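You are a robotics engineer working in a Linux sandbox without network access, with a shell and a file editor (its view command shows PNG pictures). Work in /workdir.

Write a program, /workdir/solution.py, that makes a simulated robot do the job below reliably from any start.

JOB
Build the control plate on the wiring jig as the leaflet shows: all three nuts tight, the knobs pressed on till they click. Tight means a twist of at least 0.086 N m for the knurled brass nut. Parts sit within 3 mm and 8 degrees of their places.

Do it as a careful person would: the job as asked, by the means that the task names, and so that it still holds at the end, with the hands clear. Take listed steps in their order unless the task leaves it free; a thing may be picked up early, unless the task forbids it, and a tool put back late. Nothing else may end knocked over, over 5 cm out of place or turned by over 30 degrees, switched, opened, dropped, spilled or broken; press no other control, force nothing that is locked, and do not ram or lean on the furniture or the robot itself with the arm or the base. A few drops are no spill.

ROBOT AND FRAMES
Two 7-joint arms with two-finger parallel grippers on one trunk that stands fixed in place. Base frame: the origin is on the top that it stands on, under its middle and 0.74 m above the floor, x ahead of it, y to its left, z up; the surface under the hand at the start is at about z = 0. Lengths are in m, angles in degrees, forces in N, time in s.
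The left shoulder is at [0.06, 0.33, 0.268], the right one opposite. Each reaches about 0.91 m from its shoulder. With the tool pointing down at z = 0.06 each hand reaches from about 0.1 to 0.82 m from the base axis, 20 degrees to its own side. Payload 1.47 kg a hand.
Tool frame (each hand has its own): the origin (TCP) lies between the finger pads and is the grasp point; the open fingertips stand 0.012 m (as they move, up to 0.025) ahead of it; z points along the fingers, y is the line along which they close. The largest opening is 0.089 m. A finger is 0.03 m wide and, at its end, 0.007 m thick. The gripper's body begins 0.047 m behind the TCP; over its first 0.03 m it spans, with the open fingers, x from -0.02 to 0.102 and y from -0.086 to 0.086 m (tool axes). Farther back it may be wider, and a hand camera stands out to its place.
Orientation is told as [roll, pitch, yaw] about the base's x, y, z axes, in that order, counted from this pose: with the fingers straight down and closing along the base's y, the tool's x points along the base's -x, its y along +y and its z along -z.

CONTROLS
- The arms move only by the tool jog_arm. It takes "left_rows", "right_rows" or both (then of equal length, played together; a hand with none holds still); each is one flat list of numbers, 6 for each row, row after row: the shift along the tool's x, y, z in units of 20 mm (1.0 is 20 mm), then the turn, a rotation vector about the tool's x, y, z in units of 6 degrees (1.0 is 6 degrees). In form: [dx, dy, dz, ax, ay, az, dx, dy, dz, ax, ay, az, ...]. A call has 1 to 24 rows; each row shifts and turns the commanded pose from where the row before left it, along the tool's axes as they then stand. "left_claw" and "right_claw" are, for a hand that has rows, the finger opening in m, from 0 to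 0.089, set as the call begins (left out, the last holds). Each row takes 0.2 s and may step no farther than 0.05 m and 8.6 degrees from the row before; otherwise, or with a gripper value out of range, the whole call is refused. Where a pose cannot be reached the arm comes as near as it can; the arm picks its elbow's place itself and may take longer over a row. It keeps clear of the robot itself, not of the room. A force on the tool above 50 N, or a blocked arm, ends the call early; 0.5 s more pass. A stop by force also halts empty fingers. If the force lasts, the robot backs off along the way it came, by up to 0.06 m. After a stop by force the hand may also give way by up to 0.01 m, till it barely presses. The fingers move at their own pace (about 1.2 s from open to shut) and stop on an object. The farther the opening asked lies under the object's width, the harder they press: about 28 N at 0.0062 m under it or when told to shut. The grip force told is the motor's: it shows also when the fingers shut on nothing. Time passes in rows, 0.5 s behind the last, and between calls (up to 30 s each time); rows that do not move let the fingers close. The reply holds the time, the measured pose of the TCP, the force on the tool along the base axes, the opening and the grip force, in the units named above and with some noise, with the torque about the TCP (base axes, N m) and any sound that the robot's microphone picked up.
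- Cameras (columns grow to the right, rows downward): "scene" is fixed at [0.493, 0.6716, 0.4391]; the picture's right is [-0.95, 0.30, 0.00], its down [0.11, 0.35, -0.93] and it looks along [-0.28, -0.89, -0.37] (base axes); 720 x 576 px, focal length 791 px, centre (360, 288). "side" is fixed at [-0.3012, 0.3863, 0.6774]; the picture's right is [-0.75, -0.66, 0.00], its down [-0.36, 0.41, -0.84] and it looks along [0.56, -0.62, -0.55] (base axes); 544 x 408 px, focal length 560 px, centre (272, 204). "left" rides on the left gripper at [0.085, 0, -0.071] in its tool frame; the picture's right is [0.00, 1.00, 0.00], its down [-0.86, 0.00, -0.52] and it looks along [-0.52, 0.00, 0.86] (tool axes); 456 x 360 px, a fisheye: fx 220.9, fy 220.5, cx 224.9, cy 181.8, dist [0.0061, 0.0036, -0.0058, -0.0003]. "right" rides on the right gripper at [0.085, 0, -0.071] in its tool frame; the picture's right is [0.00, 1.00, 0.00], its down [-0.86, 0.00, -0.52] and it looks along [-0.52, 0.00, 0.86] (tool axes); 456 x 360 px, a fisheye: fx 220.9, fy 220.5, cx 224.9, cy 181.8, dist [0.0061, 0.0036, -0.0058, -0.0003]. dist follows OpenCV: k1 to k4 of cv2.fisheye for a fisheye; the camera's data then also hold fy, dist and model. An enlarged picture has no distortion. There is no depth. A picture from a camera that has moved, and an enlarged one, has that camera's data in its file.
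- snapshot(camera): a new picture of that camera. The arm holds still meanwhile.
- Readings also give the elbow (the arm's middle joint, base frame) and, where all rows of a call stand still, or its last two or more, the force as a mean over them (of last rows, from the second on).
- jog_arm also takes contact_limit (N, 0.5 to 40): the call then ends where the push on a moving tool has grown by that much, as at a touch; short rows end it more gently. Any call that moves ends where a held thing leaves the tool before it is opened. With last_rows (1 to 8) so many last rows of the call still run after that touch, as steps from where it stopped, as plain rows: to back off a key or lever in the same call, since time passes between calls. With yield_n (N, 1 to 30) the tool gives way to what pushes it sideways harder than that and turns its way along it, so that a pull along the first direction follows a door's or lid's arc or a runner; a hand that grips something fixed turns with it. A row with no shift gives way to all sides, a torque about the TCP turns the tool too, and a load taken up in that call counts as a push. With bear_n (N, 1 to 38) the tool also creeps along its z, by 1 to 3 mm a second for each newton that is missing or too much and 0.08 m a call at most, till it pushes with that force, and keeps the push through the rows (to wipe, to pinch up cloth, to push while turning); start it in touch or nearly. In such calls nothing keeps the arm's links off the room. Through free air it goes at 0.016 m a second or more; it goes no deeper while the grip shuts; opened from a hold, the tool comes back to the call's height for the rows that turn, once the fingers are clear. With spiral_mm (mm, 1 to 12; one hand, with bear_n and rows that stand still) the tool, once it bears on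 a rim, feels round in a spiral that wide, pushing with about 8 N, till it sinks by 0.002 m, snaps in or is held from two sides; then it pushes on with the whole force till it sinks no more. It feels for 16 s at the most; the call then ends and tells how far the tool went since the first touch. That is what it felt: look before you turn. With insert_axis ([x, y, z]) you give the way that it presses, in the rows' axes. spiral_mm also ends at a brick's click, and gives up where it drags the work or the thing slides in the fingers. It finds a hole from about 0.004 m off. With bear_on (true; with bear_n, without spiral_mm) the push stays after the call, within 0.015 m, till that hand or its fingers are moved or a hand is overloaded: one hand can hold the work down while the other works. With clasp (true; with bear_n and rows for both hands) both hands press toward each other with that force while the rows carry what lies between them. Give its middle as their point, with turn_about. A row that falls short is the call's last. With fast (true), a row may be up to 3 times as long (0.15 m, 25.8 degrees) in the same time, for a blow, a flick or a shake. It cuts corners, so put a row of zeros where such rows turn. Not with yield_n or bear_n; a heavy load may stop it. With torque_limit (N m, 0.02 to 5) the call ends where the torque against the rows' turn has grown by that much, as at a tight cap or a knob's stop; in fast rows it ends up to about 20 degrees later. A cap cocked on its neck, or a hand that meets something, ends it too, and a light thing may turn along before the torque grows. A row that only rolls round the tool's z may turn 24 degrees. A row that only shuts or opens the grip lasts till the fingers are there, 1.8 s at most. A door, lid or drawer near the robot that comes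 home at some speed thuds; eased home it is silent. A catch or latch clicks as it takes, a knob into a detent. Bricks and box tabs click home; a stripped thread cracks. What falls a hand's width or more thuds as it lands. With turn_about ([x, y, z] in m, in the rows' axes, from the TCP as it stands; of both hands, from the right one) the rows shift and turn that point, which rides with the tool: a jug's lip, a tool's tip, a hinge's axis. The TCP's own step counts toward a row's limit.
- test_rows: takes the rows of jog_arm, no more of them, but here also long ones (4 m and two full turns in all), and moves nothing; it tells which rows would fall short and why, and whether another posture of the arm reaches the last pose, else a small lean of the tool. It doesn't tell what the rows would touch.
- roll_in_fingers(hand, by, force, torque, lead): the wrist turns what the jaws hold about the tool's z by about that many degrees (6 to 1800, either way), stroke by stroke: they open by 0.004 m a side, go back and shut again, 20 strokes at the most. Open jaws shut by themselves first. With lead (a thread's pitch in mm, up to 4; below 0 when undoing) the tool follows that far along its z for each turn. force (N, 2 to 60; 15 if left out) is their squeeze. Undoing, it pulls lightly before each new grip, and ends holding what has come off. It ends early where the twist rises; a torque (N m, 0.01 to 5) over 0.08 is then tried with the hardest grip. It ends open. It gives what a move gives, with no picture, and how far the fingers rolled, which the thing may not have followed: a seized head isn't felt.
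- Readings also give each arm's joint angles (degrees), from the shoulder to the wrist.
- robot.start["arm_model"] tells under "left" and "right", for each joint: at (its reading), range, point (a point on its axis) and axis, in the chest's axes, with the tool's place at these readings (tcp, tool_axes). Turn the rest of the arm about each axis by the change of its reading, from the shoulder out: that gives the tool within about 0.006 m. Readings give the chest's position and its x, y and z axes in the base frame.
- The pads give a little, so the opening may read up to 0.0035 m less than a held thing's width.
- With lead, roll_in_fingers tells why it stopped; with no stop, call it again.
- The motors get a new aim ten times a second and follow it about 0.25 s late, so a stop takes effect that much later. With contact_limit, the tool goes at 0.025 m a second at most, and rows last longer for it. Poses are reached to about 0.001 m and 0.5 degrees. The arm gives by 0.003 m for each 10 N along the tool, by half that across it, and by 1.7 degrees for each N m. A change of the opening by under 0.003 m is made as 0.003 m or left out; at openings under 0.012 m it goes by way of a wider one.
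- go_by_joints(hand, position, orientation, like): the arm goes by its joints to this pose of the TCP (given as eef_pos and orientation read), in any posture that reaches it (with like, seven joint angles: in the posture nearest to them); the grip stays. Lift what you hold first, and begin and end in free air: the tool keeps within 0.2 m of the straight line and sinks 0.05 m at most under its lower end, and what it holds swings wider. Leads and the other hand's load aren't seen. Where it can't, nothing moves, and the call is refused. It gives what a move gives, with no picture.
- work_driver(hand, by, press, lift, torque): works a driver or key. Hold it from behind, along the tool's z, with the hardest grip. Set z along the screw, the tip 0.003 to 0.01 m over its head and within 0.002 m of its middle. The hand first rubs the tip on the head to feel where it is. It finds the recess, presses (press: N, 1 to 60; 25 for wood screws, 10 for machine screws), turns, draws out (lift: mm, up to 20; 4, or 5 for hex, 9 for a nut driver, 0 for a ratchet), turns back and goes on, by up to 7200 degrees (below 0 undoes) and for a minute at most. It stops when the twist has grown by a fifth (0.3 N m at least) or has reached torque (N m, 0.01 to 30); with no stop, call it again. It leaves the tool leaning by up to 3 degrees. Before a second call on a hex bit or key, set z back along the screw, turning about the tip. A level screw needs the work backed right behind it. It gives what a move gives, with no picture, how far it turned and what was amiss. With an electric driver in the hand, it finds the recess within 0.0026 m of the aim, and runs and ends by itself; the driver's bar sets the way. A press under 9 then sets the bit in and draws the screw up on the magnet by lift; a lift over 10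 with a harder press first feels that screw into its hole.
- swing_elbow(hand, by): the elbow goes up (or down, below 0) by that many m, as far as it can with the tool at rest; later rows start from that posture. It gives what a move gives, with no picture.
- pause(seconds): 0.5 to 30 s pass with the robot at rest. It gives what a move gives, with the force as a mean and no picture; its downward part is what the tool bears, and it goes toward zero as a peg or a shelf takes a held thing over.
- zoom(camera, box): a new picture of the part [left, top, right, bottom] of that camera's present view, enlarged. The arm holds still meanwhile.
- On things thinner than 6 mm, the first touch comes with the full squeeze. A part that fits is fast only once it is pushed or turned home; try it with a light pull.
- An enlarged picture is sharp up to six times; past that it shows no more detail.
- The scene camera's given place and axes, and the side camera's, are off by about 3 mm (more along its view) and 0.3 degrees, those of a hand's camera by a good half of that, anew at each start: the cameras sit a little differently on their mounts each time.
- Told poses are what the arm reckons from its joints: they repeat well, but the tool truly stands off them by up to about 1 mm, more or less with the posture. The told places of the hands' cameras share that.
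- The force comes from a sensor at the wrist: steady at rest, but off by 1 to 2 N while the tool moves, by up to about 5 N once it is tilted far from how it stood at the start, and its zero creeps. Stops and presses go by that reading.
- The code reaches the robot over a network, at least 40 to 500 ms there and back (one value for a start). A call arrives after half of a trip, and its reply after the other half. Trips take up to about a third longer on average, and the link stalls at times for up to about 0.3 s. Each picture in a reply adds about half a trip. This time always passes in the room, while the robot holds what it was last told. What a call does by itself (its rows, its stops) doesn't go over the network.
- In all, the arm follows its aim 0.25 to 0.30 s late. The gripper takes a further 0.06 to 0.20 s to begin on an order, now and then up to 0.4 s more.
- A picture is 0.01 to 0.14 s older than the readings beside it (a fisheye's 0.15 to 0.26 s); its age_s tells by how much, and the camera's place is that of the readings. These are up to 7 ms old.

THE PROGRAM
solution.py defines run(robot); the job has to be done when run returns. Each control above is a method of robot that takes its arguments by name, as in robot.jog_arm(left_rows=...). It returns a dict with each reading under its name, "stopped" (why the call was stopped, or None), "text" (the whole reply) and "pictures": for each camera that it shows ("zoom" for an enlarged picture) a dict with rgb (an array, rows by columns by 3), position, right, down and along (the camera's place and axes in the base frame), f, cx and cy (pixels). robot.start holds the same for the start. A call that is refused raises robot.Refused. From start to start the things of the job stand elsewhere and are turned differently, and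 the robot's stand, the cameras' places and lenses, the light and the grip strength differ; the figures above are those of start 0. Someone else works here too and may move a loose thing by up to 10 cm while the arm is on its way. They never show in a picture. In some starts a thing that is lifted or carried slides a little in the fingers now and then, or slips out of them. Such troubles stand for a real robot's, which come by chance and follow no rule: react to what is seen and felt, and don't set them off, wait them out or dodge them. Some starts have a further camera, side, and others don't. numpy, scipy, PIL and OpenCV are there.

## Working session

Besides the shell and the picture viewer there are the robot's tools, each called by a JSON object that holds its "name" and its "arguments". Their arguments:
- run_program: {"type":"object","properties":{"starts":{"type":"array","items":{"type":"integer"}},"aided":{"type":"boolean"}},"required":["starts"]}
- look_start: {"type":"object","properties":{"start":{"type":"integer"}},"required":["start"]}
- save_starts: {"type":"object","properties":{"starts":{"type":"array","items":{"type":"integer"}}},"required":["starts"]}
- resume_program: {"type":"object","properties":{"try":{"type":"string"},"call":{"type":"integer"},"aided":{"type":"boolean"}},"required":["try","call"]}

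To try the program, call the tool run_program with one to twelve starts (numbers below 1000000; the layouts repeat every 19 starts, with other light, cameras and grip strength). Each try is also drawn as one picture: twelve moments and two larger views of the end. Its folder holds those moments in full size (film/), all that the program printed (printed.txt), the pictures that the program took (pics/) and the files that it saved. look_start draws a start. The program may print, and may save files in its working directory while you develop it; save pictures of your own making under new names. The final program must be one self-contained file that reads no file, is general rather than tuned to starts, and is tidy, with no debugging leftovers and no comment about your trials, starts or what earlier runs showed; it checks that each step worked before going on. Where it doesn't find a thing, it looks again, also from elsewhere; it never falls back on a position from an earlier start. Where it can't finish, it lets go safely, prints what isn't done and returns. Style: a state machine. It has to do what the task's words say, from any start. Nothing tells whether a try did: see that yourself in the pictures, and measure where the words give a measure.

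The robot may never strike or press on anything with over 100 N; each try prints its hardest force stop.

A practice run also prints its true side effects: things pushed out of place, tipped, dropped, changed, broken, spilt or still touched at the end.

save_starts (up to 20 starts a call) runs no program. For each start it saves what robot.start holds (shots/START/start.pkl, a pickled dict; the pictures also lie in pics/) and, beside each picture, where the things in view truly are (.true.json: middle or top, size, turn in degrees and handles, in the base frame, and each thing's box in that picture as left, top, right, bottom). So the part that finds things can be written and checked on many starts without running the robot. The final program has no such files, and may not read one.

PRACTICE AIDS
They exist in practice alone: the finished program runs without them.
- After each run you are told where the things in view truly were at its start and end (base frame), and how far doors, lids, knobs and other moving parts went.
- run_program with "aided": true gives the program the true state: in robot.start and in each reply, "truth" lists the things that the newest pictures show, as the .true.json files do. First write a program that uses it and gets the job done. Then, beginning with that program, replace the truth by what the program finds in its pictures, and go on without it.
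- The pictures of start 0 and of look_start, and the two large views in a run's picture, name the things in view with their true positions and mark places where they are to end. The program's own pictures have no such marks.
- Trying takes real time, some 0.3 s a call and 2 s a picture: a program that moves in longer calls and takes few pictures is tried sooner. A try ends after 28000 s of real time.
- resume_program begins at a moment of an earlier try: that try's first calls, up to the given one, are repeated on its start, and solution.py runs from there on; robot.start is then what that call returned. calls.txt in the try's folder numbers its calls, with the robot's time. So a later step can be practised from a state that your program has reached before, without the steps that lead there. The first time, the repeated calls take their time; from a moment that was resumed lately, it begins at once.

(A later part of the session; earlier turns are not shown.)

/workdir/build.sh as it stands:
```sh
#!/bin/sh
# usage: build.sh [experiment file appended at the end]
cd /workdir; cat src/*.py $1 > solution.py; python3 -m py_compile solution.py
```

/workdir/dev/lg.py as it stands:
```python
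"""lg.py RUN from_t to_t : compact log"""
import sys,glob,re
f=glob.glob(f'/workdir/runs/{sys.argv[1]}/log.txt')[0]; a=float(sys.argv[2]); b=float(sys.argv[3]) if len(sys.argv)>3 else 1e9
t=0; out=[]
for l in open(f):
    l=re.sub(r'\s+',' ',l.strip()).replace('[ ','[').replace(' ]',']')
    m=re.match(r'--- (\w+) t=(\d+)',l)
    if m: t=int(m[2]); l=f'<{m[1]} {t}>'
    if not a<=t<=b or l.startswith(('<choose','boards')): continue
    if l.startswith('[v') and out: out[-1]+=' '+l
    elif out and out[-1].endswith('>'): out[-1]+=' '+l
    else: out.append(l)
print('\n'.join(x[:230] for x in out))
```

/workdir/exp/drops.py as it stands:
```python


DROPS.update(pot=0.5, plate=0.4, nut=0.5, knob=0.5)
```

{"name": "run_program", "arguments": {"starts": [6,10,13,16,18,3,4,7,14,2], "aided": true}}

```text
start 6: the program ran to its end; ended at 1224 s after 1403 calls; force stops 0; side effects: none; picture: runs/030_start6/film.png
truly, at the start (base frame, m): control pot middle [0.285, 0.074, 0.017], turned 142.0 degrees; control pot middle [0.364, -0.004, 0.017], turned 34.0 degrees; control pot middle [0.305, 0.18, 0.017], turned -45.0 degrees; control plate middle [0.441, -0.017, 0.015], turned -94.0 degrees; knurled brass nut middle [0.302, -0.305, 0.024], turned 115.0 degrees; black dome knob middle [0.476, -0.144, 0.009], turned -98.0 degrees; knurled brass nut middle [0.347, -0.284, 0.024], turned 115.0 degrees; black dome knob middle [0.199, -0.231, 0.009], turned 141.0 degrees; knurled brass nut middle [0.392, -0.263, 0.024], turned 115.0 degrees; black dome knob middle [0.372, -0.083, 0.009], turned -41.0 degrees; knob board middle [0.359, -0.309, 0.013], turned -65.0 degrees; control plate leaflet middle [0.606, -0.095, 0.133], turned -89.0 degrees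; plate rest middle [0.441, -0.017, 0.007], turned -94.0 degrees; pole piece middle [0.394, 0.296, 0.021], turned -90.0 degrees; pole piece middle [0.362, 0.296, 0.021], turned -90.0 degrees; pole piece middle [0.33, 0.296, 0.021], turned -90.0 degrees
truly, at the end (base frame, m): control pot middle [0.21, -0.075, 0.017], turned 86.0 degrees; control pot middle [0.364, -0.004, 0.017], turned 34.0 degrees; control pot middle [0.305, 0.18, 0.017], turned -45.0 degrees; control plate middle [0.441, -0.017, 0.015], turned -94.0 degrees; knurled brass nut middle [0.302, -0.305, 0.024], turned 115.0 degrees; black dome knob middle [0.476, -0.144, 0.009], turned -98.0 degrees; knurled brass nut middle [0.347, -0.284, 0.024], turned 115.0 degrees; black dome knob middle [0.199, -0.231, 0.009], turned 141.0 degrees; knurled brass nut middle [0.392, -0.263, 0.024], turned 115.0 degrees; black dome knob middle [0.372, -0.083, 0.009], turned -41.0 degrees; plate rest middle [0.441, -0.017, 0.007], turned -94.0 degrees; knob board middle [0.359, -0.309, 0.013], turned -65.0 degrees; control plate leaflet middle [0.606, -0.095, 0.133], turned -89.0 degrees; pole piece middle [0.362, 0.296, 0.021], turned -90.0 degrees; pole piece middle [0.394, 0.296, 0.021], turned -90.0 degrees; drilled pole block middle [0.33, 0.32, 0.009], turned -90.0 degrees
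Trouble in set_down: the left arm was stopped: stopped in row 23 (left hand): the held thing left the tool; the commanded pose is now the measured one
Trouble in fit_pot: the left hand has no way to [306. -69.  94.]
Trouble in fit_pot: the left hand has no way to [306. -69.  94.]
Trouble in fit_pot: the left hand has no way to [306. -69.  94.]
Trouble in fit_pot: the left hand has no way to [306. -69.  94.]
Trouble in fit_pot: the left hand has no way to [306. -69.  94.]
Trouble in fit_pot: the left hand has no way to [306. -69.  94.]
Trouble in fit_pot: the left hand has no way to [306. -69.  94.]
Trouble in fit_pot: the left hand has no way to [306. -69.  94.]
Trouble in fit_pot: the left hand has no way to [306. -69.  94.]
Trouble in fit_pot: the left hand has no way to [306. -69.  94.]
Trouble in fit_pot: the left hand has no way to [306. -69.  94.]
Trouble in fit_pot: the left hand has no way to [306. -69.  94.]
Trouble in fit_pot: the left hand has no way to [306. -69.  94.]
Trouble in fit_pot: the left hand has no way to [306. -69.  94.]
Trouble in fit_pot: the left hand has no way to [306. -69.  94.]
Trouble in fit_pot: the left hand has no way to [306. -69.  94.]
Trouble in fit_pot: the left hand has no way to [306. -69.  94.]
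Trouble in fit_pot: the left hand has no way to [306. -69.  94.]
Trouble in fit_pot: the left hand has no way to [306. -69.  94.]
Trouble in fit_pot: the left hand has no way to [306. -69.  94.]
Trouble in fit_pot: the left hand has no way to [306. -69.  94.]
Trouble in fit_pot: the left hand has no way to [306. -69.  94.]
Trouble in fit_pot: the left hand has no way to [306. -69.  94.]
Trouble in fit_pot: the left hand has no way to [306. -69.  94.]
Trouble in fit_pot: the left hand has no way to [306. -69.  94.]
Trouble in fit_pot: the left hand has no way to [306. -69.  94.]
Trouble in fit_pot: the left hand has no way to [306. -69.  94.]
Trouble in fit_pot: the left hand has no way to [306. -69.  94.]
Trouble in fit_pot: the left hand has no way to [306. -69.  94.]
Not done: 3 pots not in the jig; 1 plate not on the pots; 3 nuts not tight; 3 knobs not clicked

start 10: the program ran to its end; ended at 1165 s after 911 calls; force stops 0; side effects: none; picture: runs/030_start10/film.png
truly, at the start (base frame, m): control pot middle [0.194, -0.091, 0.017], turned 27.0 degrees; control pot middle [0.323, 0.169, 0.017], turned -66.0 degrees; control pot middle [0.365, 0.1, 0.017], turned 73.0 degrees; control plate middle [0.41, -0.035, 0.015], turned -95.0 degrees; knurled brass nut middle [0.264, -0.273, 0.024], turned 91.0 degrees; black dome knob middle [0.45, -0.214, 0.009], turned -84.0 degrees; knurled brass nut middle [0.314, -0.271, 0.024], turned 91.0 degrees; black dome knob middle [0.248, 0.021, 0.009], turned -107.0 degrees; knurled brass nut middle [0.364, -0.27, 0.024], turned 91.0 degrees; black dome knob middle [0.418, -0.345, 0.009], turned -120.0 degrees; control plate leaflet middle [0.598, -0.019, 0.133], turned -86.0 degrees;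 knob board middle [0.315, -0.299, 0.013], turned -89.0 degrees; plate rest middle [0.41, -0.035, 0.007], turned -95.0 degrees; pole piece middle [0.394, 0.296, 0.021], turned -90.0 degrees; pole piece middle [0.362, 0.296, 0.021], turned -90.0 degrees; pole piece middle [0.33, 0.296, 0.021], turned -90.0 degrees
truly, at the end (base frame, m): control pot middle [0.3, -0.07, 0.03], turned -89.0 degrees; control pot middle [0.3, -0.115, 0.03], turned -93.0 degrees; control pot middle [0.301, -0.025, 0.03], turned -93.0 degrees; control plate middle [0.305, -0.07, 0.028], turned -91.0 degrees; knurled brass nut middle [0.306, -0.025, 0.032], turned 3.0 degrees; black dome knob middle [0.306, -0.025, 0.046], turned -84.0 degrees; knurled brass nut middle [0.305, -0.07, 0.032], turned 132.0 degrees; black dome knob middle [0.305, -0.07, 0.046], turned 163.0 degrees; knurled brass nut middle [0.305, -0.115, 0.033], turned -32.0 degrees; black dome knob middle [0.305, -0.115, 0.046], turned -179.0 degrees; plate rest middle [0.475, -0.054, 0.007], turned -85.0 degrees; control plate leaflet middle [0.598, -0.019, 0.133], turned -86.0 degrees; pole piece middle [0.298, 0.296, 0.021], turned -90.0 degrees; pole piece middle [0.266, 0.296, 0.021], turned -90.0 degrees; pole piece middle [0.33, 0.296, 0.021], turned -90.0 degrees; pole piece middle [0.362, 0.296, 0.021], turned -90.0 degrees
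Trouble in fit_pot: test drop
Trouble in fit_pot: test drop
Trouble in fit_plate: the left arm was stopped: stopped in row 6 (left hand): the held thing left the tool; the commanded pose is now the measured one
Trouble in fit_nut: test drop
The control plate is built.

start 13: the program ran to its end; ended at 3075 s after 1822 calls; force stops 0; side effects: none; picture: runs/030_start13/film.png
truly, at the start (base frame, m): control pot middle [0.262, -0.067, 0.017], turned 171.0 degrees; control pot middle [0.156, 0.061, 0.017], turned 49.0 degrees; control pot middle [0.086, 0.077, 0.017], turned 72.0 degrees; control plate middle [0.32, -0.07, 0.015], turned -90.0 degrees; knurled brass nut middle [0.257, -0.226, 0.024], turned 69.0 degrees; black dome knob middle [0.113, -0.164, 0.009], turned -136.0 degrees; knurled brass nut middle [0.303, -0.245, 0.024], turned 69.0 degrees; black dome knob middle [0.37, -0.082, 0.009], turned -3.0 degrees; knurled brass nut middle [0.35, -0.263, 0.024], turned 69.0 degrees; black dome knob middle [0.253, -0.131, 0.009], turned 122.0 degrees; control plate leaflet middle [0.521, -0.08, 0.133], turned -88.0 degrees; plate rest middle [0.32, -0.07, 0.007], turned -90.0 degrees; knob board middle [0.293, -0.271, 0.013], turned -111.0 degrees; pole piece middle [0.294, 0.296, 0.021], turned -90.0 degrees; pole piece middle [0.262, 0.296, 0.021], turned -90.0 degrees
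truly, at the end (base frame, m): control pot middle [0.199, -0.025, 0.03], turned -89.0 degrees; control pot middle [0.199, -0.07, 0.03], turned -92.0 degrees; control pot middle [0.079, 0.082, 0.011], turned -49.0 degrees; control plate middle [0.32, -0.07, 0.015], turned -90.0 degrees; knurled brass nut middle [0.257, -0.226, 0.024], turned 69.0 degrees; black dome knob middle [0.113, -0.164, 0.009], turned -136.0 degrees; knurled brass nut middle [0.303, -0.245, 0.024], turned 69.0 degrees; black dome knob middle [0.37, -0.082, 0.009], turned -3.0 degrees; knurled brass nut middle [0.35, -0.263, 0.024], turned 69.0 degrees; black dome knob middle [0.253, -0.131, 0.009], turned 122.0 degrees; control plate leaflet middle [0.521, -0.08, 0.133], turned -88.0 degrees; plate rest middle [0.32, -0.07, 0.007], turned -90.0 degrees; knob board middle [0.293, -0.271, 0.013], turned -111.0 degrees
Trouble in fit_pot: test drop
Trouble in approach: the pot is not at [265. -21.  12.]
Trouble in fit_pot: test drop
Trouble in approach: there is no way to take the pot at [89. 86. 12.]
Trouble in approach: there is no way to take the pot at [91. 82. 12.]
Trouble in approach: there is no way to take the pot at [91. 82. 12.]
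Trouble in approach: there is no way to take the pot at [90. 85. 12.]
Trouble in approach: there is no way to take the pot at [89. 86. 12.]
Trouble in approach: there is no way to take the pot at [88. 86. 12.]
Trouble in approach: there is no way to take the pot at [90. 86. 12.]
Trouble in approach: there is no way to take the pot at [90. 86. 12.]
Trouble in approach: there is no way to take the pot at [91. 83. 12.]
Trouble in approach: there is no way to take the pot at [88. 86. 12.]
Trouble in approach: there is no way to take the pot at [90. 86. 12.]
Trouble in approach: there is no way to take the pot at [92. 84. 12.]
Trouble in approach: there is no way to take the pot at [89. 86. 12.]
Trouble in approach: there is no way to take the pot at [90. 86. 12.]
Trouble in approach: there is no way to take the pot at [90. 86. 12.]
Trouble in approach: there is no way to take the pot at [88. 87. 12.]
Trouble in approach: there is no way to take the pot at [89. 86. 12.]
Trouble in approach: there is no way to take the pot at [88. 86. 12.]
Trouble in approach: there is no way to take the pot at [89. 86. 12.]
Trouble in approach: there is no way to take the pot at [88. 86. 12.]
Trouble in approach: there is no way to take the pot at [89. 85. 12.]
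Trouble in approach: there is no way to take the pot at [91. 83. 12.]
Trouble in approach: there is no way to take the pot at [90. 85. 13.]
Trouble in approach: there is no way to take the pot at [88. 87. 12.]
Trouble in approach: there is no way to take the pot at [89. 86. 12.]
Trouble in approach: there is no way to take the pot at [88. 86. 12.]
Trouble in approach: there is no way to take the pot at [89. 86. 12.]
Not done: 1 pots not in the jig; 1 plate not on the pots; 3 nuts not tight; 3 knobs not clicked

start 16: the program ran to its end; ended at 2942 s after 2333 calls; force stops 0; side effects: none; picture: runs/030_start16/film.png
truly, at the start (base frame, m): control pot middle [0.247, -0.045, 0.017], turned 133.0 degrees; control pot middle [0.25, 0.14, 0.017], turned -149.0 degrees; control pot middle [0.468, 0.052, 0.017], turned 97.0 degrees; control plate middle [0.397, -0.038, 0.015], turned -94.0 degrees; knurled brass nut middle [0.336, -0.25, 0.024], turned 62.0 degrees; black dome knob middle [0.33, -0.184, 0.009], turned -59.0 degrees; knurled brass nut middle [0.38, -0.273, 0.024], turned 62.0 degrees; black dome knob middle [0.35, -0.405, 0.009], turned -28.0 degrees; knurled brass nut middle [0.424, -0.296, 0.024], turned 62.0 degrees; black dome knob middle [0.274, -0.181, 0.009], turned 86.0 degrees; knob board middle [0.367, -0.298, 0.013], turned -118.0 degrees; control plate leaflet middle [0.619, -0.07, 0.133], turned -90.0 degrees; plate rest middle [0.397, -0.037, 0.007], turned -94.0 degrees; pole piece middle [0.394, 0.296, 0.021], turned -90.0 degrees; pole piece middle [0.362, 0.296, 0.021], turned -90.0 degrees; pole piece middle [0.33, 0.296, 0.021], turned -90.0 degrees
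truly, at the end (base frame, m): control pot middle [0.298, -0.07, 0.03], turned -93.0 degrees; control pot middle [0.299, -0.115, 0.03], turned -92.0 degrees; control pot middle [0.298, -0.025, 0.03], turned -92.0 degrees; control plate middle [0.304, -0.07, 0.028], turned -89.0 degrees; knurled brass nut middle [0.303, -0.07, 0.033], turned 59.0 degrees; black dome knob middle [0.303, -0.025, 0.046], turned 0.0 degrees; knurled brass nut middle [0.303, -0.025, 0.032], turned 22.0 degrees; black dome knob middle [0.303, -0.07, 0.046], turned -19.0 degrees; knurled brass nut middle [0.304, -0.115, 0.033], turned 50.0 degrees; black dome knob middle [0.296, -0.097, 0.039], turned 95.0 degrees; plate rest middle [0.397, -0.037, 0.007], turned -94.0 degrees; knob board middle [0.367, -0.298, 0.013], turned -118.0 degrees
Trouble in fit_pot: the pot does not go into its pocket
Trouble in approach: the pot is not at [252. 136.   7.]
Trouble in fit_nut: test drop
Trouble in fit_nut: test drop
Trouble in fit_nut: test drop
Trouble in fit_knob: test drop
Trouble in fit_knob: test drop
Trouble in approach: the looks at the knob do not agree
Trouble in approach: there is no way to take the knob at [295. -98.  31.]
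Trouble in choose: no knob is in sight
Trouble in survey: the left arm was stopped: it fell short
Trouble in choose: no knob is in sight
Trouble in approach: there is no way to take the knob at [295. -98.  31.]
Trouble in choose: no knob is in sight
Trouble in approach: there is no way to take the knob at [295. -98.  31.]
Trouble in choose: no knob is in sight
Trouble in approach: there is no way to take the knob at [295. -97.  31.]
Trouble in choose: no knob is in sight
Trouble in approach: there is no way to take the knob at [295. -97.  31.]
Trouble in choose: no knob is in sight
Trouble in approach: there is no way to take the knob at [295. -97.  31.]
Trouble in choose: no knob is in sight
Trouble in approach: there is no way to take the knob at [295. -97.  31.]
Trouble in choose: no knob is in sight
Trouble in approach: there is no way to take the knob at [295. -97.  31.]
Trouble in choose: no knob is in sight
Trouble in approach: there is no way to take the knob at [295. -97.  31.]
Trouble in choose: no knob is in sight
Trouble in approach: there is no way to take the knob at [295. -98.  31.]
Trouble in choose: no knob is in sight
Not done: 1 knobs not clicked

start 18: the program ran to its end; ended at 2428 s after 1847 calls; force stops 0; side effects: none; picture: runs/030_start18/film.png
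truly, at the start (base frame, m): control pot middle [0.318, 0.058, 0.017], turned -112.0 degrees; control pot middle [0.267, 0.19, 0.017], turned -52.0 degrees; control pot middle [0.445, 0.164, 0.017], turned 84.0 degrees; control plate middle [0.385, -0.06, 0.015], turned -86.0 degrees; knurled brass nut middle [0.168, -0.239, 0.024], turned 93.0 degrees; black dome knob middle [0.288, -0.308, 0.023], turned 55.0 degrees; knurled brass nut middle [0.218, -0.236, 0.024], turned 93.0 degrees; black dome knob middle [0.432, -0.23, 0.009], turned -106.0 degrees; knurled brass nut middle [0.268, -0.234, 0.024], turned 93.0 degrees; black dome knob middle [0.498, 0.002, 0.009], turned 111.0 degrees; control plate leaflet middle [0.619, -0.07, 0.133], turned -90.0 degrees; plate rest middle [0.385, -0.06, 0.007], turned -86.0 degrees; knob board middle [0.22, -0.264, 0.013], turned -87.0 degrees; pole piece middle [0.394, 0.296, 0.021], turned -90.0 degrees; pole piece middle [0.362, 0.296, 0.021], turned -90.0 degrees; pole piece middle [0.33, 0.296, 0.021], turned -90.0 degrees
truly, at the end (base frame, m): control pot middle [0.083, -0.085, 0.011], turned -152.0 degrees; control pot middle [0.3, -0.07, 0.03], turned -90.0 degrees; control pot middle [0.3, -0.025, 0.03], turned -91.0 degrees; control plate middle [0.385, -0.06, 0.015], turned -86.0 degrees; knurled brass nut middle [0.168, -0.239, 0.024], turned 93.0 degrees; black dome knob middle [0.288, -0.308, 0.023], turned 55.0 degrees; knurled brass nut middle [0.218, -0.236, 0.024], turned 93.0 degrees; black dome knob middle [0.432, -0.23, 0.009], turned -106.0 degrees; knurled brass nut middle [0.268, -0.234, 0.024], turned 93.0 degrees; black dome knob middle [0.498, 0.002, 0.009], turned 111.0 degrees;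 plate rest middle [0.385, -0.06, 0.007], turned -86.0 degrees; control plate leaflet middle [0.619, -0.07, 0.133], turned -90.0 degrees; knob board middle [0.22, -0.264, 0.013], turned -87.0 degrees
Trouble in fit_pot: test drop
Trouble in fit_pot: the left arm was stopped: stopped in row 18 (left hand): the held thing left the tool; the commanded pose is now the measured one
Trouble in fit_pot: the left arm was stopped: stopped in row 7 (left hand): the held thing left the tool; the commanded pose is now the measured one
Trouble in approach: there is no way to take the pot at [ 94. -90.  12.]
Trouble in approach: there is no way to take the pot at [ 93. -90.  12.]
Trouble in approach: there is no way to take the pot at [ 94. -90.  12.]
Trouble in approach: there is no way to take the pot at [ 94. -90.  12.]
Trouble in approach: there is no way to take the pot at [ 93. -90.  12.]
Trouble in approach: there is no way to take the pot at [ 94. -90.  12.]
Trouble in approach: there is no way to take the pot at [ 94. -90.  12.]
Trouble in approach: there is no way to take the pot at [ 94. -90.  12.]
Trouble in approach: there is no way to take the pot at [ 94. -90.  12.]
Trouble in approach: there is no way to take the pot at [ 94. -90.  12.]
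Trouble in approach: there is no way to take the pot at [ 93. -90.  12.]
Trouble in approach: there is no way to take the pot at [ 94. -90.  12.]
Trouble in approach: there is no way to take the pot at [ 93. -90.  12.]
Trouble in approach: there is no way to take the pot at [ 94. -90.  12.]
Trouble in approach: there is no way to take the pot at [ 94. -90.  12.]
Trouble in approach: there is no way to take the pot at [ 94. -90.  12.]
Trouble in approach: there is no way to take the pot at [ 94. -90.  12.]
Trouble in approach: there is no way to take the pot at [ 94. -90.  12.]
Trouble in approach: there is no way to take the pot at [ 93. -91.  12.]
Trouble in approach: there is no way to take the pot at [ 94. -90.  12.]
Trouble in approach: there is no way to take the pot at [ 93. -90.  12.]
Trouble in approach: there is no way to take the pot at [ 93. -90.  12.]
Trouble in approach: there is no way to take the pot at [ 94. -90.  12.]
Trouble in approach: there is no way to take the pot at [ 94. -90.  12.]
Trouble in approach: there is no way to take the pot at [ 93. -90.  12.]
Trouble in approach: there is no way to take the pot at [ 94. -90.  12.]
Trouble in approach: there is no way to take the pot at [ 93. -90.  12.]
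Not done: 1 pots not in the jig; 1 plate not on the pots; 3 nuts not tight; 3 knobs not clicked

start 3: the program ran to its end; ended at 1710 s after 1343 calls; force stops 0; side effects: none; picture: runs/030_start3/film.png
truly, at the start (base frame, m): control pot middle [0.285, 0.051, 0.017], turned 150.0 degrees; control pot middle [0.294, 0.17, 0.017], turned 45.0 degrees; control pot middle [0.386, 0.171, 0.017], turned -154.0 degrees; control plate middle [0.41, -0.025, 0.015], turned -67.0 degrees; knurled brass nut middle [0.296, -0.284, 0.024], turned 92.0 degrees; black dome knob middle [0.183, -0.271, 0.009], turned 71.0 degrees; knurled brass nut middle [0.346, -0.283, 0.024], turned 92.0 degrees; black dome knob middle [0.376, 0.064, 0.009], turned 150.0 degrees; knurled brass nut middle [0.396, -0.282, 0.024], turned 92.0 degrees; black dome knob middle [0.37, -0.042, 0.009], turned -160.0 degrees; knob board middle [0.347, -0.311, 0.013], turned -88.0 degrees; control plate leaflet middle [0.596, -0.051, 0.133], turned -95.0 degrees; plate rest middle [0.41, -0.024, 0.007], turned -67.0 degrees; pole piece middle [0.394, 0.296, 0.021], turned -90.0 degrees; pole piece middle [0.362, 0.296, 0.021], turned -90.0 degrees; pole piece middle [0.33, 0.296, 0.021], turned -90.0 degrees
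truly, at the end (base frame, m): control pot middle [0.383, -0.036, 0.017], turned -84.0 degrees; control pot middle [0.298, -0.115, 0.03], turned -90.0 degrees; control pot middle [0.301, -0.025, 0.03], turned -89.0 degrees; control plate middle [0.305, -0.071, 0.028], turned -91.0 degrees; knurled brass nut middle [0.305, -0.07, 0.033], turned 126.0 degrees; black dome knob middle [0.183, -0.271, 0.009], turned 71.0 degrees; knurled brass nut middle [0.346, -0.283, 0.024], turned 92.0 degrees; black dome knob middle [0.376, 0.064, 0.009], turned 150.0 degrees; knurled brass nut middle [0.396, -0.282, 0.024], turned 92.0 degrees; black dome knob middle [0.368, -0.083, 0.009], turned -59.0 degrees; plate rest middle [0.41, -0.025, 0.007], turned -67.0 degrees; knob board middle [0.347, -0.311, 0.013], turned -88.0 degrees; control plate leaflet middle [0.596, -0.051, 0.133], turned -95.0 degrees; pole piece middle [0.298, 0.296, 0.021], turned -90.0 degrees; pole piece middle [0.33, 0.296, 0.021], turned -90.0 degrees; pole piece middle [0.362, 0.296, 0.021], turned -90.0 degrees
Trouble in fit_pot: test drop
Trouble in fit_pot: the pot does not go into its pocket
Trouble in fit_pot: test drop
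Trouble in fit_plate: test drop
Trouble in fit_plate: the plate does not go down over the pots
Trouble in fit_plate: the plate does not go down over the pots
Trouble in fit_nut: test drop
Trouble in fit_nut: the pot's stem is not in sight
Trouble in fit_nut: the pot's stem is not in sight
Trouble in fit_nut: the pot's stem is not in sight
Trouble in fit_nut: the pot's stem is not in sight
Trouble in fit_nut: the pot's stem is not in sight
Trouble in fit_nut: the pot's stem is not in sight
Trouble in fit_nut: the pot's stem is not in sight
Trouble in fit_nut: the pot's stem is not in sight
Trouble in fit_nut: the pot's stem is not in sight
Trouble in fit_nut: the pot's stem is not in sight
Trouble in fit_nut: the pot's stem is not in sight
Trouble in fit_nut: the pot's stem is not in sight
Trouble in fit_nut: the pot's stem is not in sight
Trouble in fit_nut: the pot's stem is not in sight
Trouble in fit_nut: the pot's stem is not in sight
Trouble in fit_nut: the pot's stem is not in sight
Trouble in fit_nut: the pot's stem is not in sight
Trouble in fit_nut: the pot's stem is not in sight
Trouble in fit_nut: the pot's stem is not in sight
Trouble in fit_nut: the pot's stem is not in sight
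Trouble in fit_nut: the pot's stem is not in sight
Trouble in fit_nut: the pot's stem is not in sight
Trouble in fit_nut: the pot's stem is not in sight
Not done: 3 nuts not tight; 3 knobs not clicked

start 4: the program ran to its end; ended at 2125 s after 1907 calls; force stops 0; side effects: none; picture: runs/030_start4/film.png
truly, at the start (base frame, m): control pot middle [0.268, 0.165, 0.017], turned -82.0 degrees; control pot middle [0.172, -0.018, 0.017], turned 83.0 degrees; control pot middle [0.248, -0.062, 0.017], turned 180.0 degrees; control plate middle [0.416, -0.038, 0.015], turned -104.0 degrees; knurled brass nut middle [0.281, -0.227, 0.024], turned 60.0 degrees; black dome knob middle [0.348, -0.315, 0.023], turned -63.0 degrees; knurled brass nut middle [0.324, -0.253, 0.024], turned 60.0 degrees; black dome knob middle [0.392, 0.097, 0.009], turned -61.0 degrees; knurled brass nut middle [0.368, -0.278, 0.024], turned 60.0 degrees; black dome knob middle [0.465, -0.33, 0.009], turned -113.0 degrees; control plate leaflet middle [0.584, -0.088, 0.133], turned -89.0 degrees; plate rest middle [0.416, -0.038, 0.007], turned -104.0 degrees; pole piece middle [0.394, 0.296, 0.021], turned -90.0 degrees; knob board middle [0.31, -0.277, 0.013], turned -120.0 degrees; pole piece middle [0.362, 0.296, 0.021], turned -90.0 degrees; pole piece middle [0.33, 0.296, 0.021], turned -90.0 degrees
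truly, at the end (base frame, m): control pot middle [0.3, -0.114, 0.03], turned -89.0 degrees; control pot middle [0.3, -0.025, 0.03], turned -91.0 degrees; control pot middle [0.3, -0.07, 0.03], turned -90.0 degrees; control plate middle [0.368, -0.074, 0.001], turned -94.0 degrees; knurled brass nut middle [0.281, -0.227, 0.024], turned 60.0 degrees; black dome knob middle [0.348, -0.315, 0.023], turned -63.0 degrees; knurled brass nut middle [0.324, -0.253, 0.024], turned 60.0 degrees; black dome knob middle [0.392, 0.097, 0.009], turned -61.0 degrees; knurled brass nut middle [0.368, -0.278, 0.024], turned 60.0 degrees; black dome knob middle [0.465, -0.33, 0.009], turned -113.0 degrees; knob board middle [0.31, -0.277, 0.013], turned -120.0 degrees; plate rest middle [0.421, -0.039, 0.007], turned -99.0 degrees; control plate leaflet middle [0.584, -0.088, 0.133], turned -89.0 degrees
Trouble in fit_pot: test drop
Trouble in fit_pot: test drop
Trouble in fit_pot: test drop
Trouble in fit_plate: test drop
Trouble in approach: there is no way to take the plate at [335. -64.  15.]
Trouble in approach: there is no way to take the plate at [368. -77.  15.]
Trouble in approach: there is no way to take the plate at [367. -74.  15.]
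Trouble in approach: there is no way to take the plate at [368. -76.  15.]
Trouble in approach: there is no way to take the plate at [367. -74.  15.]
Trouble in survey: the left arm was stopped: it fell short
Trouble in approach: there is no way to take the plate at [367. -74.  15.]
Trouble in approach: there is no way to take the plate at [368. -76.  15.]
Trouble in approach: there is no way to take the plate at [368. -74.  15.]
Trouble in survey: the left arm was stopped: it fell short
Trouble in approach: there is no way to take the plate at [368. -74.  15.]
Trouble in approach: there is no way to take the plate at [368. -76.  15.]
Trouble in approach: there is no way to take the plate at [367. -74.  15.]
Trouble in survey: the left arm was stopped: it fell short
Trouble in approach: there is no way to take the plate at [368. -74.  15.]
Trouble in approach: there is no way to take the plate at [368. -76.  15.]
Trouble in approach: there is no way to take the plate at [368. -74.  15.]
Trouble in survey: the left arm was stopped: it fell short
Trouble in approach: there is no way to take the plate at [367. -75.  15.]
Trouble in survey: the left arm was stopped: it fell short
Trouble in approach: there is no way to take the plate at [368. -74.  15.]
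Trouble in approach: there is no way to take the plate at [368. -76.  15.]
Trouble in approach: there is no way to take the plate at [367. -74.  15.]
Trouble in survey: the left arm was stopped: it fell short
Trouble in approach: there is no way to take the plate at [367. -74.  15.]
Trouble in approach: there is no way to take the plate at [368. -76.  15.]
Not done: 1 plate not on the pots; 3 nuts not tight; 3 knobs not clicked

start 7: the program ran to its end; ended at 544 s after 612 calls; force stops 0; side effects: none; picture: runs/030_start7/film.png
truly, at the start (base frame, m): control pot middle [0.314, -0.038, 0.017], turned 76.0 degrees; control pot middle [0.16, 0.06, 0.017], turned 48.0 degrees; control pot middle [0.155, -0.166, 0.017], turned -120.0 degrees; control plate middle [0.339, -0.189, 0.015], turned -96.0 degrees; knurled brass nut middle [0.208, -0.36, 0.024], turned 90.0 degrees; black dome knob middle [0.329, -0.285, 0.009], turned -100.0 degrees; knurled brass nut middle [0.258, -0.36, 0.024], turned 90.0 degrees; black dome knob middle [0.18, -0.236, 0.009], turned -1.0 degrees; knurled brass nut middle [0.308, -0.36, 0.024], turned 90.0 degrees; black dome knob middle [0.426, -0.313, 0.009], turned -71.0 degrees; control plate leaflet middle [0.566, -0.22, 0.133], turned -89.0 degrees; knob board middle [0.258, -0.388, 0.013], turned -90.0 degrees; plate rest middle [0.339, -0.189, 0.007], turned -96.0 degrees; pole piece middle [0.344, 0.196, 0.021], turned -90.0 degrees; pole piece middle [0.312, 0.196, 0.021], turned -90.0 degrees; pole piece middle [0.28, 0.196, 0.021], turned -90.0 degrees
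truly, at the end (base frame, m): control pot middle [0.249, -0.171, 0.03], turned -91.0 degrees; control pot middle [0.249, -0.126, 0.03], turned -91.0 degrees; control pot middle [0.094, -0.195, 0.017], turned -32.0 degrees; control plate middle [0.339, -0.189, 0.015], turned -96.0 degrees; knurled brass nut middle [0.208, -0.36, 0.024], turned 90.0 degrees; black dome knob middle [0.329, -0.285, 0.009], turned -100.0 degrees; knurled brass nut middle [0.258, -0.36, 0.024], turned 90.0 degrees; black dome knob middle [0.18, -0.239, 0.009], turned -3.0 degrees; knurled brass nut middle [0.308, -0.36, 0.024], turned 90.0 degrees; black dome knob middle [0.426, -0.313, 0.009], turned -71.0 degrees; plate rest middle [0.339, -0.189, 0.007], turned -96.0 degrees; knob board middle [0.258, -0.388, 0.013], turned -90.0 degrees; pole piece middle [0.216, 0.196, 0.021], turned -90.0 degrees; pole piece middle [0.248, 0.196, 0.021], turned -90.0 degrees; pole piece middle [0.28, 0.196, 0.021], turned -90.0 degrees
Trouble in fit_pot: test drop
Trouble in fit_pot: test drop
Trouble in approach: the pot is not at [ 180. -192.    7.]
Trouble in approach: the left arm was stopped: it fell short
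Trouble in recover: the left hand has no way to [ 255. -171.  108.]
Trouble in recover: the left hand has no way to [ 255. -171.  108.]
Trouble in recover: the left hand has no way to [ 255. -171.  108.]
Trouble in recover: the left hand has no way to [ 255. -171.  108.]
Trouble in recover: the left hand has no way to [ 255. -171.  108.]
Trouble in recover: the left hand has no way to [ 255. -171.  108.]
Trouble in recover: the left hand has no way to [ 255. -171.  108.]
Trouble in recover: the left hand has no way to [ 255. -171.  108.]
Trouble in recover: the left hand has no way to [ 255. -171.  108.]
Trouble in recover: the left hand has no way to [ 255. -171.  108.]
Trouble in recover: the left hand has no way to [ 255. -171.  108.]
Trouble in recover: the left hand has no way to [ 255. -171.  108.]
Trouble in recover: the left hand has no way to [ 255. -171.  108.]
Trouble in recover: the left hand has no way to [ 255. -171.  108.]
Trouble in recover: the left hand has no way to [ 255. -171.  108.]
Trouble in recover: the left hand has no way to [ 255. -171.  108.]
Trouble in recover: the left hand has no way to [ 255. -171.  108.]
Trouble in recover: the left hand has no way to [ 255. -171.  108.]
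Trouble in recover: the left hand has no way to [ 255. -171.  108.]
Trouble in recover: the left hand has no way to [ 255. -171.  108.]
Trouble in recover: the left hand has no way to [ 255. -171.  108.]
Trouble in recover: the left hand has no way to [ 255. -171.  108.]
Trouble in recover: the left hand has no way to [ 255. -171.  108.]
Trouble in recover: the left hand has no way to [ 255. -171.  108.]
Trouble in recover: the left hand has no way to [ 255. -171.  108.]
Trouble in recover: the left hand has no way to [ 255. -171.  108.]
Not done: 1 pots not in the jig; 1 plate not on the pots; 3 nuts not tight; 3 knobs not clicked

start 14: the program ran to its end; ended at 2453 s after 1883 calls; force stops 0; side effects: none; picture: runs/030_start14/film.png
truly, at the start (base frame, m): control pot middle [0.392, 0.105, 0.017], turned -90.0 degrees; control pot middle [0.229, -0.143, 0.017], turned 153.0 degrees; control pot middle [0.241, 0.186, 0.017], turned 141.0 degrees; control plate middle [0.418, -0.083, 0.015], turned -88.0 degrees; knurled brass nut middle [0.23, -0.295, 0.024], turned 94.0 degrees; black dome knob middle [0.499, -0.182, 0.009], turned 41.0 degrees; knurled brass nut middle [0.279, -0.292, 0.024], turned 94.0 degrees; black dome knob middle [0.493, -0.089, 0.009], turned 3.0 degrees; knurled brass nut middle [0.329, -0.288, 0.024], turned 94.0 degrees; black dome knob middle [0.45, -0.315, 0.009], turned 112.0 degrees; control plate leaflet middle [0.628, -0.061, 0.133], turned -89.0 degrees; plate rest middle [0.418, -0.083, 0.007], turned -88.0 degrees; knob board middle [0.281, -0.319, 0.013], turned -86.0 degrees
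truly, at the end (base frame, m): control pot middle [0.299, -0.071, 0.03], turned -90.0 degrees; control pot middle [0.251, 0.004, 0.012], turned 168.0 degrees; control pot middle [0.299, -0.024, 0.03], turned -89.0 degrees; control plate middle [0.418, -0.083, 0.015], turned -88.0 degrees; knurled brass nut middle [0.23, -0.295, 0.024], turned 94.0 degrees; black dome knob middle [0.499, -0.182, 0.009], turned 41.0 degrees; knurled brass nut middle [0.279, -0.292, 0.024], turned 94.0 degrees; black dome knob middle [0.493, -0.089, 0.009], turned 3.0 degrees; knurled brass nut middle [0.329, -0.288, 0.024], turned 94.0 degrees; black dome knob middle [0.45, -0.315, 0.009], turned 112.0 degrees; plate rest middle [0.418, -0.083, 0.007], turned -88.0 degrees; control plate leaflet middle [0.628, -0.061, 0.133], turned -89.0 degrees; knob board middle [0.281, -0.319, 0.013], turned -86.0 degrees
Trouble in fit_pot: test drop
Trouble in approach: the pot is not at [ 221. -159.    7.]
Trouble in fit_pot: test drop
Trouble in fit_pot: test drop
Trouble in approach: there is no way to take the pot at [244.  -4.  12.]
Trouble in approach: there is no way to take the pot at [243.  -5.  12.]
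Trouble in approach: there is no way to take the pot at [244.  -4.  12.]
Trouble in approach: there is no way to take the pot at [242.  -4.  12.]
Trouble in approach: there is no way to take the pot at [244.  -4.  12.]
Trouble in approach: there is no way to take the pot at [248.  -6.  13.]
Trouble in approach: there is no way to take the pot at [242.  -4.  12.]
Trouble in approach: there is no way to take the pot at [243.  -5.  12.]
Trouble in approach: there is no way to take the pot at [244.  -4.  12.]
Trouble in approach: there is no way to take the pot at [244.  -4.  12.]
Trouble in approach: there is no way to take the pot at [244.  -5.  12.]
Trouble in approach: there is no way to take the pot at [244.  -5.  12.]
Trouble in approach: there is no way to take the pot at [244.  -5.  12.]
Trouble in approach: there is no way to take the pot at [242.  -4.  12.]
Trouble in approach: there is no way to take the pot at [244.  -4.  12.]
Trouble in approach: there is no way to take the pot at [248.  -7.  13.]
Trouble in approach: there is no way to take the pot at [242.  -4.  12.]
Trouble in approach: there is no way to take the pot at [244.  -5.  12.]
Trouble in approach: there is no way to take the pot at [244.  -4.  12.]
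Trouble in approach: there is no way to take the pot at [245.  -4.  12.]
Trouble in approach: there is no way to take the pot at [244.  -5.  12.]
Trouble in approach: there is no way to take the pot at [243.  -5.  12.]
Trouble in approach: there is no way to take the pot at [244.  -4.  12.]
Trouble in approach: there is no way to take the pot at [243.  -5.  12.]
Trouble in approach: there is no way to take the pot at [244.  -4.  12.]
Trouble in approach: there is no way to take the pot at [242.  -4.  12.]
Not done: 1 pots not in the jig; 1 plate not on the pots; 3 nuts not tight; 3 knobs not clicked

start 2: the program ran to its end; ended at 2337 s after 1767 calls; force stops 0; side effects: none; picture: runs/030_start2/film.png
truly, at the start (base frame, m): control pot middle [0.189, 0.064, 0.017], turned 96.0 degrees; control pot middle [0.28, 0.113, 0.017], turned -38.0 degrees; control pot middle [0.351, 0.098, 0.017], turned 17.0 degrees; control plate middle [0.401, -0.08, 0.015], turned -97.0 degrees; knurled brass nut middle [0.21, -0.218, 0.024], turned 62.0 degrees; black dome knob middle [0.415, -0.391, 0.009], turned 142.0 degrees; knurled brass nut middle [0.254, -0.242, 0.024], turned 62.0 degrees; black dome knob middle [0.168, -0.081, 0.009], turned -66.0 degrees; knurled brass nut middle [0.297, -0.266, 0.024], turned 62.0 degrees; black dome knob middle [0.422, 0.011, 0.009], turned 149.0 degrees; control plate leaflet middle [0.583, -0.059, 0.133], turned -91.0 degrees; plate rest middle [0.401, -0.08, 0.007], turned -97.0 degrees; pole piece middle [0.394, 0.296, 0.021], turned -90.0 degrees; pole piece middle [0.362, 0.296, 0.021], turned -90.0 degrees; knob board middle [0.24, -0.267, 0.013], turned -118.0 degrees; pole piece middle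 [0.33, 0.296, 0.021], turned -90.0 degrees
truly, at the end (base frame, m): control pot middle [0.299, -0.025, 0.03], turned -90.0 degrees; control pot middle [0.299, -0.07, 0.03], turned -90.0 degrees; control pot middle [0.367, -0.019, 0.009], turned 138.0 degrees; control plate middle [0.401, -0.081, 0.015], turned -98.0 degrees; knurled brass nut middle [0.21, -0.218, 0.024], turned 62.0 degrees; black dome knob middle [0.415, -0.391, 0.009], turned 142.0 degrees; knurled brass nut middle [0.254, -0.242, 0.024], turned 62.0 degrees; black dome knob middle [0.168, -0.081, 0.009], turned -66.0 degrees; knurled brass nut middle [0.297, -0.266, 0.024], turned 62.0 degrees; black dome knob middle [0.422, 0.011, 0.009], turned 149.0 degrees; control plate leaflet middle [0.583, -0.059, 0.133], turned -91.0 degrees; plate rest middle [0.401, -0.08, 0.007], turned -97.0 degrees; knob board middle [0.24, -0.267, 0.013], turned -118.0 degrees
Trouble in fit_pot: test drop
Trouble in approach: there is no way to take the pot at [365. -21.  13.]
Trouble in approach: there is no way to take the pot at [365. -23.  13.]
Trouble in approach: there is no way to take the pot at [363. -26.  13.]
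Trouble in approach: there is no way to take the pot at [365. -23.  13.]
Trouble in approach: there is no way to take the pot at [365. -22.  13.]
Trouble in approach: there is no way to take the pot at [365. -23.  13.]
Trouble in approach: there is no way to take the pot at [363. -25.  13.]
Trouble in approach: there is no way to take the pot at [365. -23.  13.]
Trouble in approach: there is no way to take the pot at [363. -26.  13.]
Trouble in approach: there is no way to take the pot at [365. -23.  13.]
Trouble in approach: there is no way to take the pot at [363. -26.  13.]
Trouble in approach: there is no way to take the pot at [365. -23.  13.]
Trouble in approach: there is no way to take the pot at [365. -22.  13.]
Trouble in approach: there is no way to take the pot at [365. -23.  13.]
Trouble in approach: there is no way to take the pot at [365. -22.  13.]
Trouble in approach: there is no way to take the pot at [365. -23.  13.]
Trouble in approach: there is no way to take the pot at [365. -22.  13.]
Trouble in approach: there is no way to take the pot at [365. -23.  13.]
Trouble in approach: there is no way to take the pot at [365. -22.  13.]
Trouble in approach: there is no way to take the pot at [365. -23.  13.]
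Trouble in approach: there is no way to take the pot at [363. -26.  13.]
Trouble in approach: there is no way to take the pot at [365. -23.  13.]
Trouble in approach: there is no way to take the pot at [365. -22.  13.]
Trouble in approach: there is no way to take the pot at [365. -23.  13.]
Trouble in approach: there is no way to take the pot at [365. -22.  13.]
Trouble in approach: there is no way to take the pot at [365. -23.  13.]
Trouble in approach: there is no way to take the pot at [365. -22.  13.]
Trouble in approach: there is no way to take the pot at [365. -23.  13.]
Trouble in approach: there is no way to take the pot at [364. -22.  13.]
Not done: 1 pots not in the jig; 1 plate not on the pots; 3 nuts not tight; 3 knobs not clicked
```

```bash
cd /workdir
for s in 6 7; do echo "=== $s"; python3 dev/lg.py 030_start$s 60 $([ $s = 6 ] && echo 300 || echo 420) | grep -v "^knob\|^nut\|^plate\|^seated\|^truth control pot.*tilt 0" | cut -c1-170 | uniq | head -42; done
```

```text
=== 6
<take_stock 81> plate upright [442. -16.8 15.2] yaw -4 floor 14.1 s0.88
pot upright [361.5 1. 7.] yaw 175 floor 0.0 s0.65
pot upright [309.4 183.9 7.] yaw -135 floor 0.0 s0.71
pot upright [282.7 70.6 7.] yaw 53 floor 0.0 s0.72
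<approach 81> grasp left pot [282.7 70.6 38.9] yaw 225 tilt 0 open 19.0 cost 0.4
look pot upright [282.1 70.1 7.] moved [-0.6 -0.5 0.] yaw 52 floor 0.0 s0.84 [v001]
grasp left pot [282.1 70.1 38.9] yaw 225 tilt 0 open 19.0 cost 0.1
<take 96> at grasp off [0.5 -0.3 -0.]
width 8.8
<fit_pot 108> held [-2.3 0. 38.9] moved [-2.3 -0. -0.] lean 1.9 yaw -179.1 s0.83 [v002]
<set_down 119> move stopped in row 23 (left hand): the held thing left the tool; the commanded pose is now the measured one [181.2 -81.5 63.1] [181.2 -81.5 63.1] 0
TROUBLE in set_down: the left arm was stopped: stopped in row 23 (left hand): the held thing left the tool; the commanded pose is now the measured one
<recover 126> seated? pot 0 off [1.2 -1.3 0.] lean 1.2 yaw -1.9 s0.27 [v003]
<survey 141> <take_stock 188> plate upright [441.9 -16.6 15.2] yaw -4 floor 14.1 s0.90
pot upright [361.6 0.8 7.] yaw -56 floor 0.0 s0.71
pot upright [309.3 183.8 7.] yaw -135 floor 0.0 s0.74
pot lying [122.6 1.6 12.1] yaw 60 floor 0.0 s0.70
truth control pot [0.123, 0.011, 0.011] 146.0 tilt 90
<approach 188> grasp left pot [135.3 20.9 32.4] yaw 237 tilt 0 open 19.0 cost 1.2
truth control pot [0.123, 0.011, 0.011] 146.0 tilt 90
look pot lying [122.3 1.6 12.1] moved [-0.2 0. -0.] yaw 59 floor 0.0 s0.72 [v006]
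grasp left pot [135.4 20.7 32.4] yaw 236 tilt 0 open 19.0 cost 0.6
<take 207> at grasp off [0. -0.3 -0.4]
width 8.5
<set_down 219> set down at [180.3 -76.6 7.2] lean 30 touch True
<approach 233> grasp left pot [180.3 -80.2 38.9] yaw 90 tilt 0 open 19.0 cost 0.0
look pot upright [180. -69.1 7.] moved [-0.3 11. -0.] yaw -2 floor 0.0 s0.84 [v007]
grasp left pot [180. -69.1 38.9] yaw 90 tilt 0 open 19.0 cost 0.7
<take 239> at grasp off [0.2 -0.5 0.2]
width 8.8
<fit_pot 254> TROUBLE in fit_pot: the left hand has no way to [306. -69. 94.]
<recover 254> <set_down 258> set down at [179.6 -69.1 -0.1] lean 0 touch True
<approach 266> grasp left pot [179.6 -69.1 38.9] yaw 90 tilt 0 open 19.0 cost 0.7
look pot upright [180.7 -68.9 7.] moved [1.1 0.2 -0.] yaw -2 floor 0.0 s0.86 [v008]
grasp left pot [180.7 -68.9 38.9] yaw 90 tilt 0 open 19.0 cost 0.7
<take 272> at grasp off [0.2 0.1 0.3]
width 8.8
<fit_pot 287> TROUBLE in fit_pot: the left hand has no way to [306. -69. 94.]
<recover 287> <set_down 290> set down at [180. -68.2 -0.2] lean 0 touch True
<approach 298> grasp left pot [180. -68.2 38.9] yaw 90 tilt 0 open 19.0 cost 0.7
look pot upright [180.9 -68.3 7.] moved [0.9 -0.1 0.] yaw -2 floor 0.0 s0.86 [v009]
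grasp left pot [180.9 -68.3 38.9] yaw 90 tilt 0 open 19.0 cost 0.7
=== 7
<take_stock 73> plate upright [340.3 -190.1 15.2] yaw -6 floor 14.1 s0.93
pot upright [160.3 -169.2 7.] yaw 150 floor 0.0 s0.71
pot upright [309.6 -37.4 7.] yaw -14 floor 0.0 s0.73
pot upright [156.7 62.7 7.] yaw -40 floor 0.0 s0.68
<approach 73> grasp left pot [160.3 -169.2 38.9] yaw 345 tilt 0 open 19.0 cost 0.5
look pot upright [160. -169.4 7.] moved [-0.3 -0.2 -0.] yaw 150 floor 0.0 s0.80 [v001]
grasp left pot [160. -169.4 38.9] yaw 345 tilt 0 open 19.0 cost 0.3
<take 89> at grasp off [-0.4 -0. 0.3]
width 8.3
<fit_pot 104> DROP ('pot', 0) at [178.4 -170. 94.] row 2/8
TROUBLE in fit_pot: test drop
<recover 108> seated? pot 0 off [-1.4 0.1 0.] lean 0.5 yaw 2.1 s0.35 [v002]
<survey 121> <take_stock 161> plate upright [340.5 -190. 15.2] yaw -6 floor 14.1 s0.93
pot upright [180.6 -192.3 7.] yaw -105 floor 0.0 s0.62
pot upright [309.8 -37.3 7.] yaw -14 floor 0.0 s0.69
pot upright [156.9 62.9 7.] yaw -42 floor 0.0 s0.61
<approach 161> grasp left pot [309.8 -37.3 38.9] yaw 165 tilt 0 open 19.0 cost 0.4
look pot upright [308.6 -37.2 7.] moved [-1.2 0.1 0.] yaw -14 floor 0.0 s0.83 [v005]
grasp left pot [308.6 -37.2 38.9] yaw 165 tilt 0 open 19.0 cost 0.0
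<take 176> at grasp off [0.1 -1. 0.2]
width 9.0
<fit_pot 190> held [-0.6 -0.7 39.1] moved [-0.4 -0.8 -0.] lean 0.9 yaw 180.0 s0.77 [v006]
lowered to 12.9 touch True off [0.2 -0.3]
<approach 212> grasp left pot [156.9 62.9 38.9] yaw 135 tilt 0 open 19.0 cost 0.4
look pot upright [155.6 63.1 7.] moved [-1.3 0.3 0.] yaw -42 floor 0.0 s0.85 [v008]
grasp left pot [155.6 63.1 38.9] yaw 135 tilt 0 open 19.0 cost 0.0
<take 220> at grasp off [-0. 0.1 0.4]
width 9.0
<fit_pot 236> DROP ('pot', -1) at [200.3 -21.8 94.] row 10/23
TROUBLE in fit_pot: test drop
<recover 242> seated? pot 0 off [-0.8 0. -0.] lean 0.6 yaw -1.2 s0.79 [v009]
<survey 255> <take_stock 296> plate upright [340.4 -189.8 15.2] yaw -6 floor 14.1 s0.92
pot upright [180.5 -191.9 7.] yaw -115 floor 0.0 s0.70
pot lying [204.6 73.7 12.1] yaw 12 floor 0.0 s0.51
truth control pot [0.211, 0.082, 0.011] 108.0 tilt 90
<approach 296> grasp left pot [226.7 80.6 32.4] yaw 197 tilt 0 open 19.0 cost 0.5
truth control pot [0.211, 0.082, 0.011] 108.0 tilt 90
look pot lying [203.9 73.3 12.1] moved [-0.7 -0.4 -0.] yaw 12 floor 0.0 s0.79 [v012]
grasp left pot [225.9 80.2 32.4] yaw 197 tilt 0 open 19.0 cost 0.0
<take 312> at grasp off [-0. -0. 0.6]
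width 8.3
<set_down 323> set down at [358.2 24.3 5.7] lean 30 touch True
```

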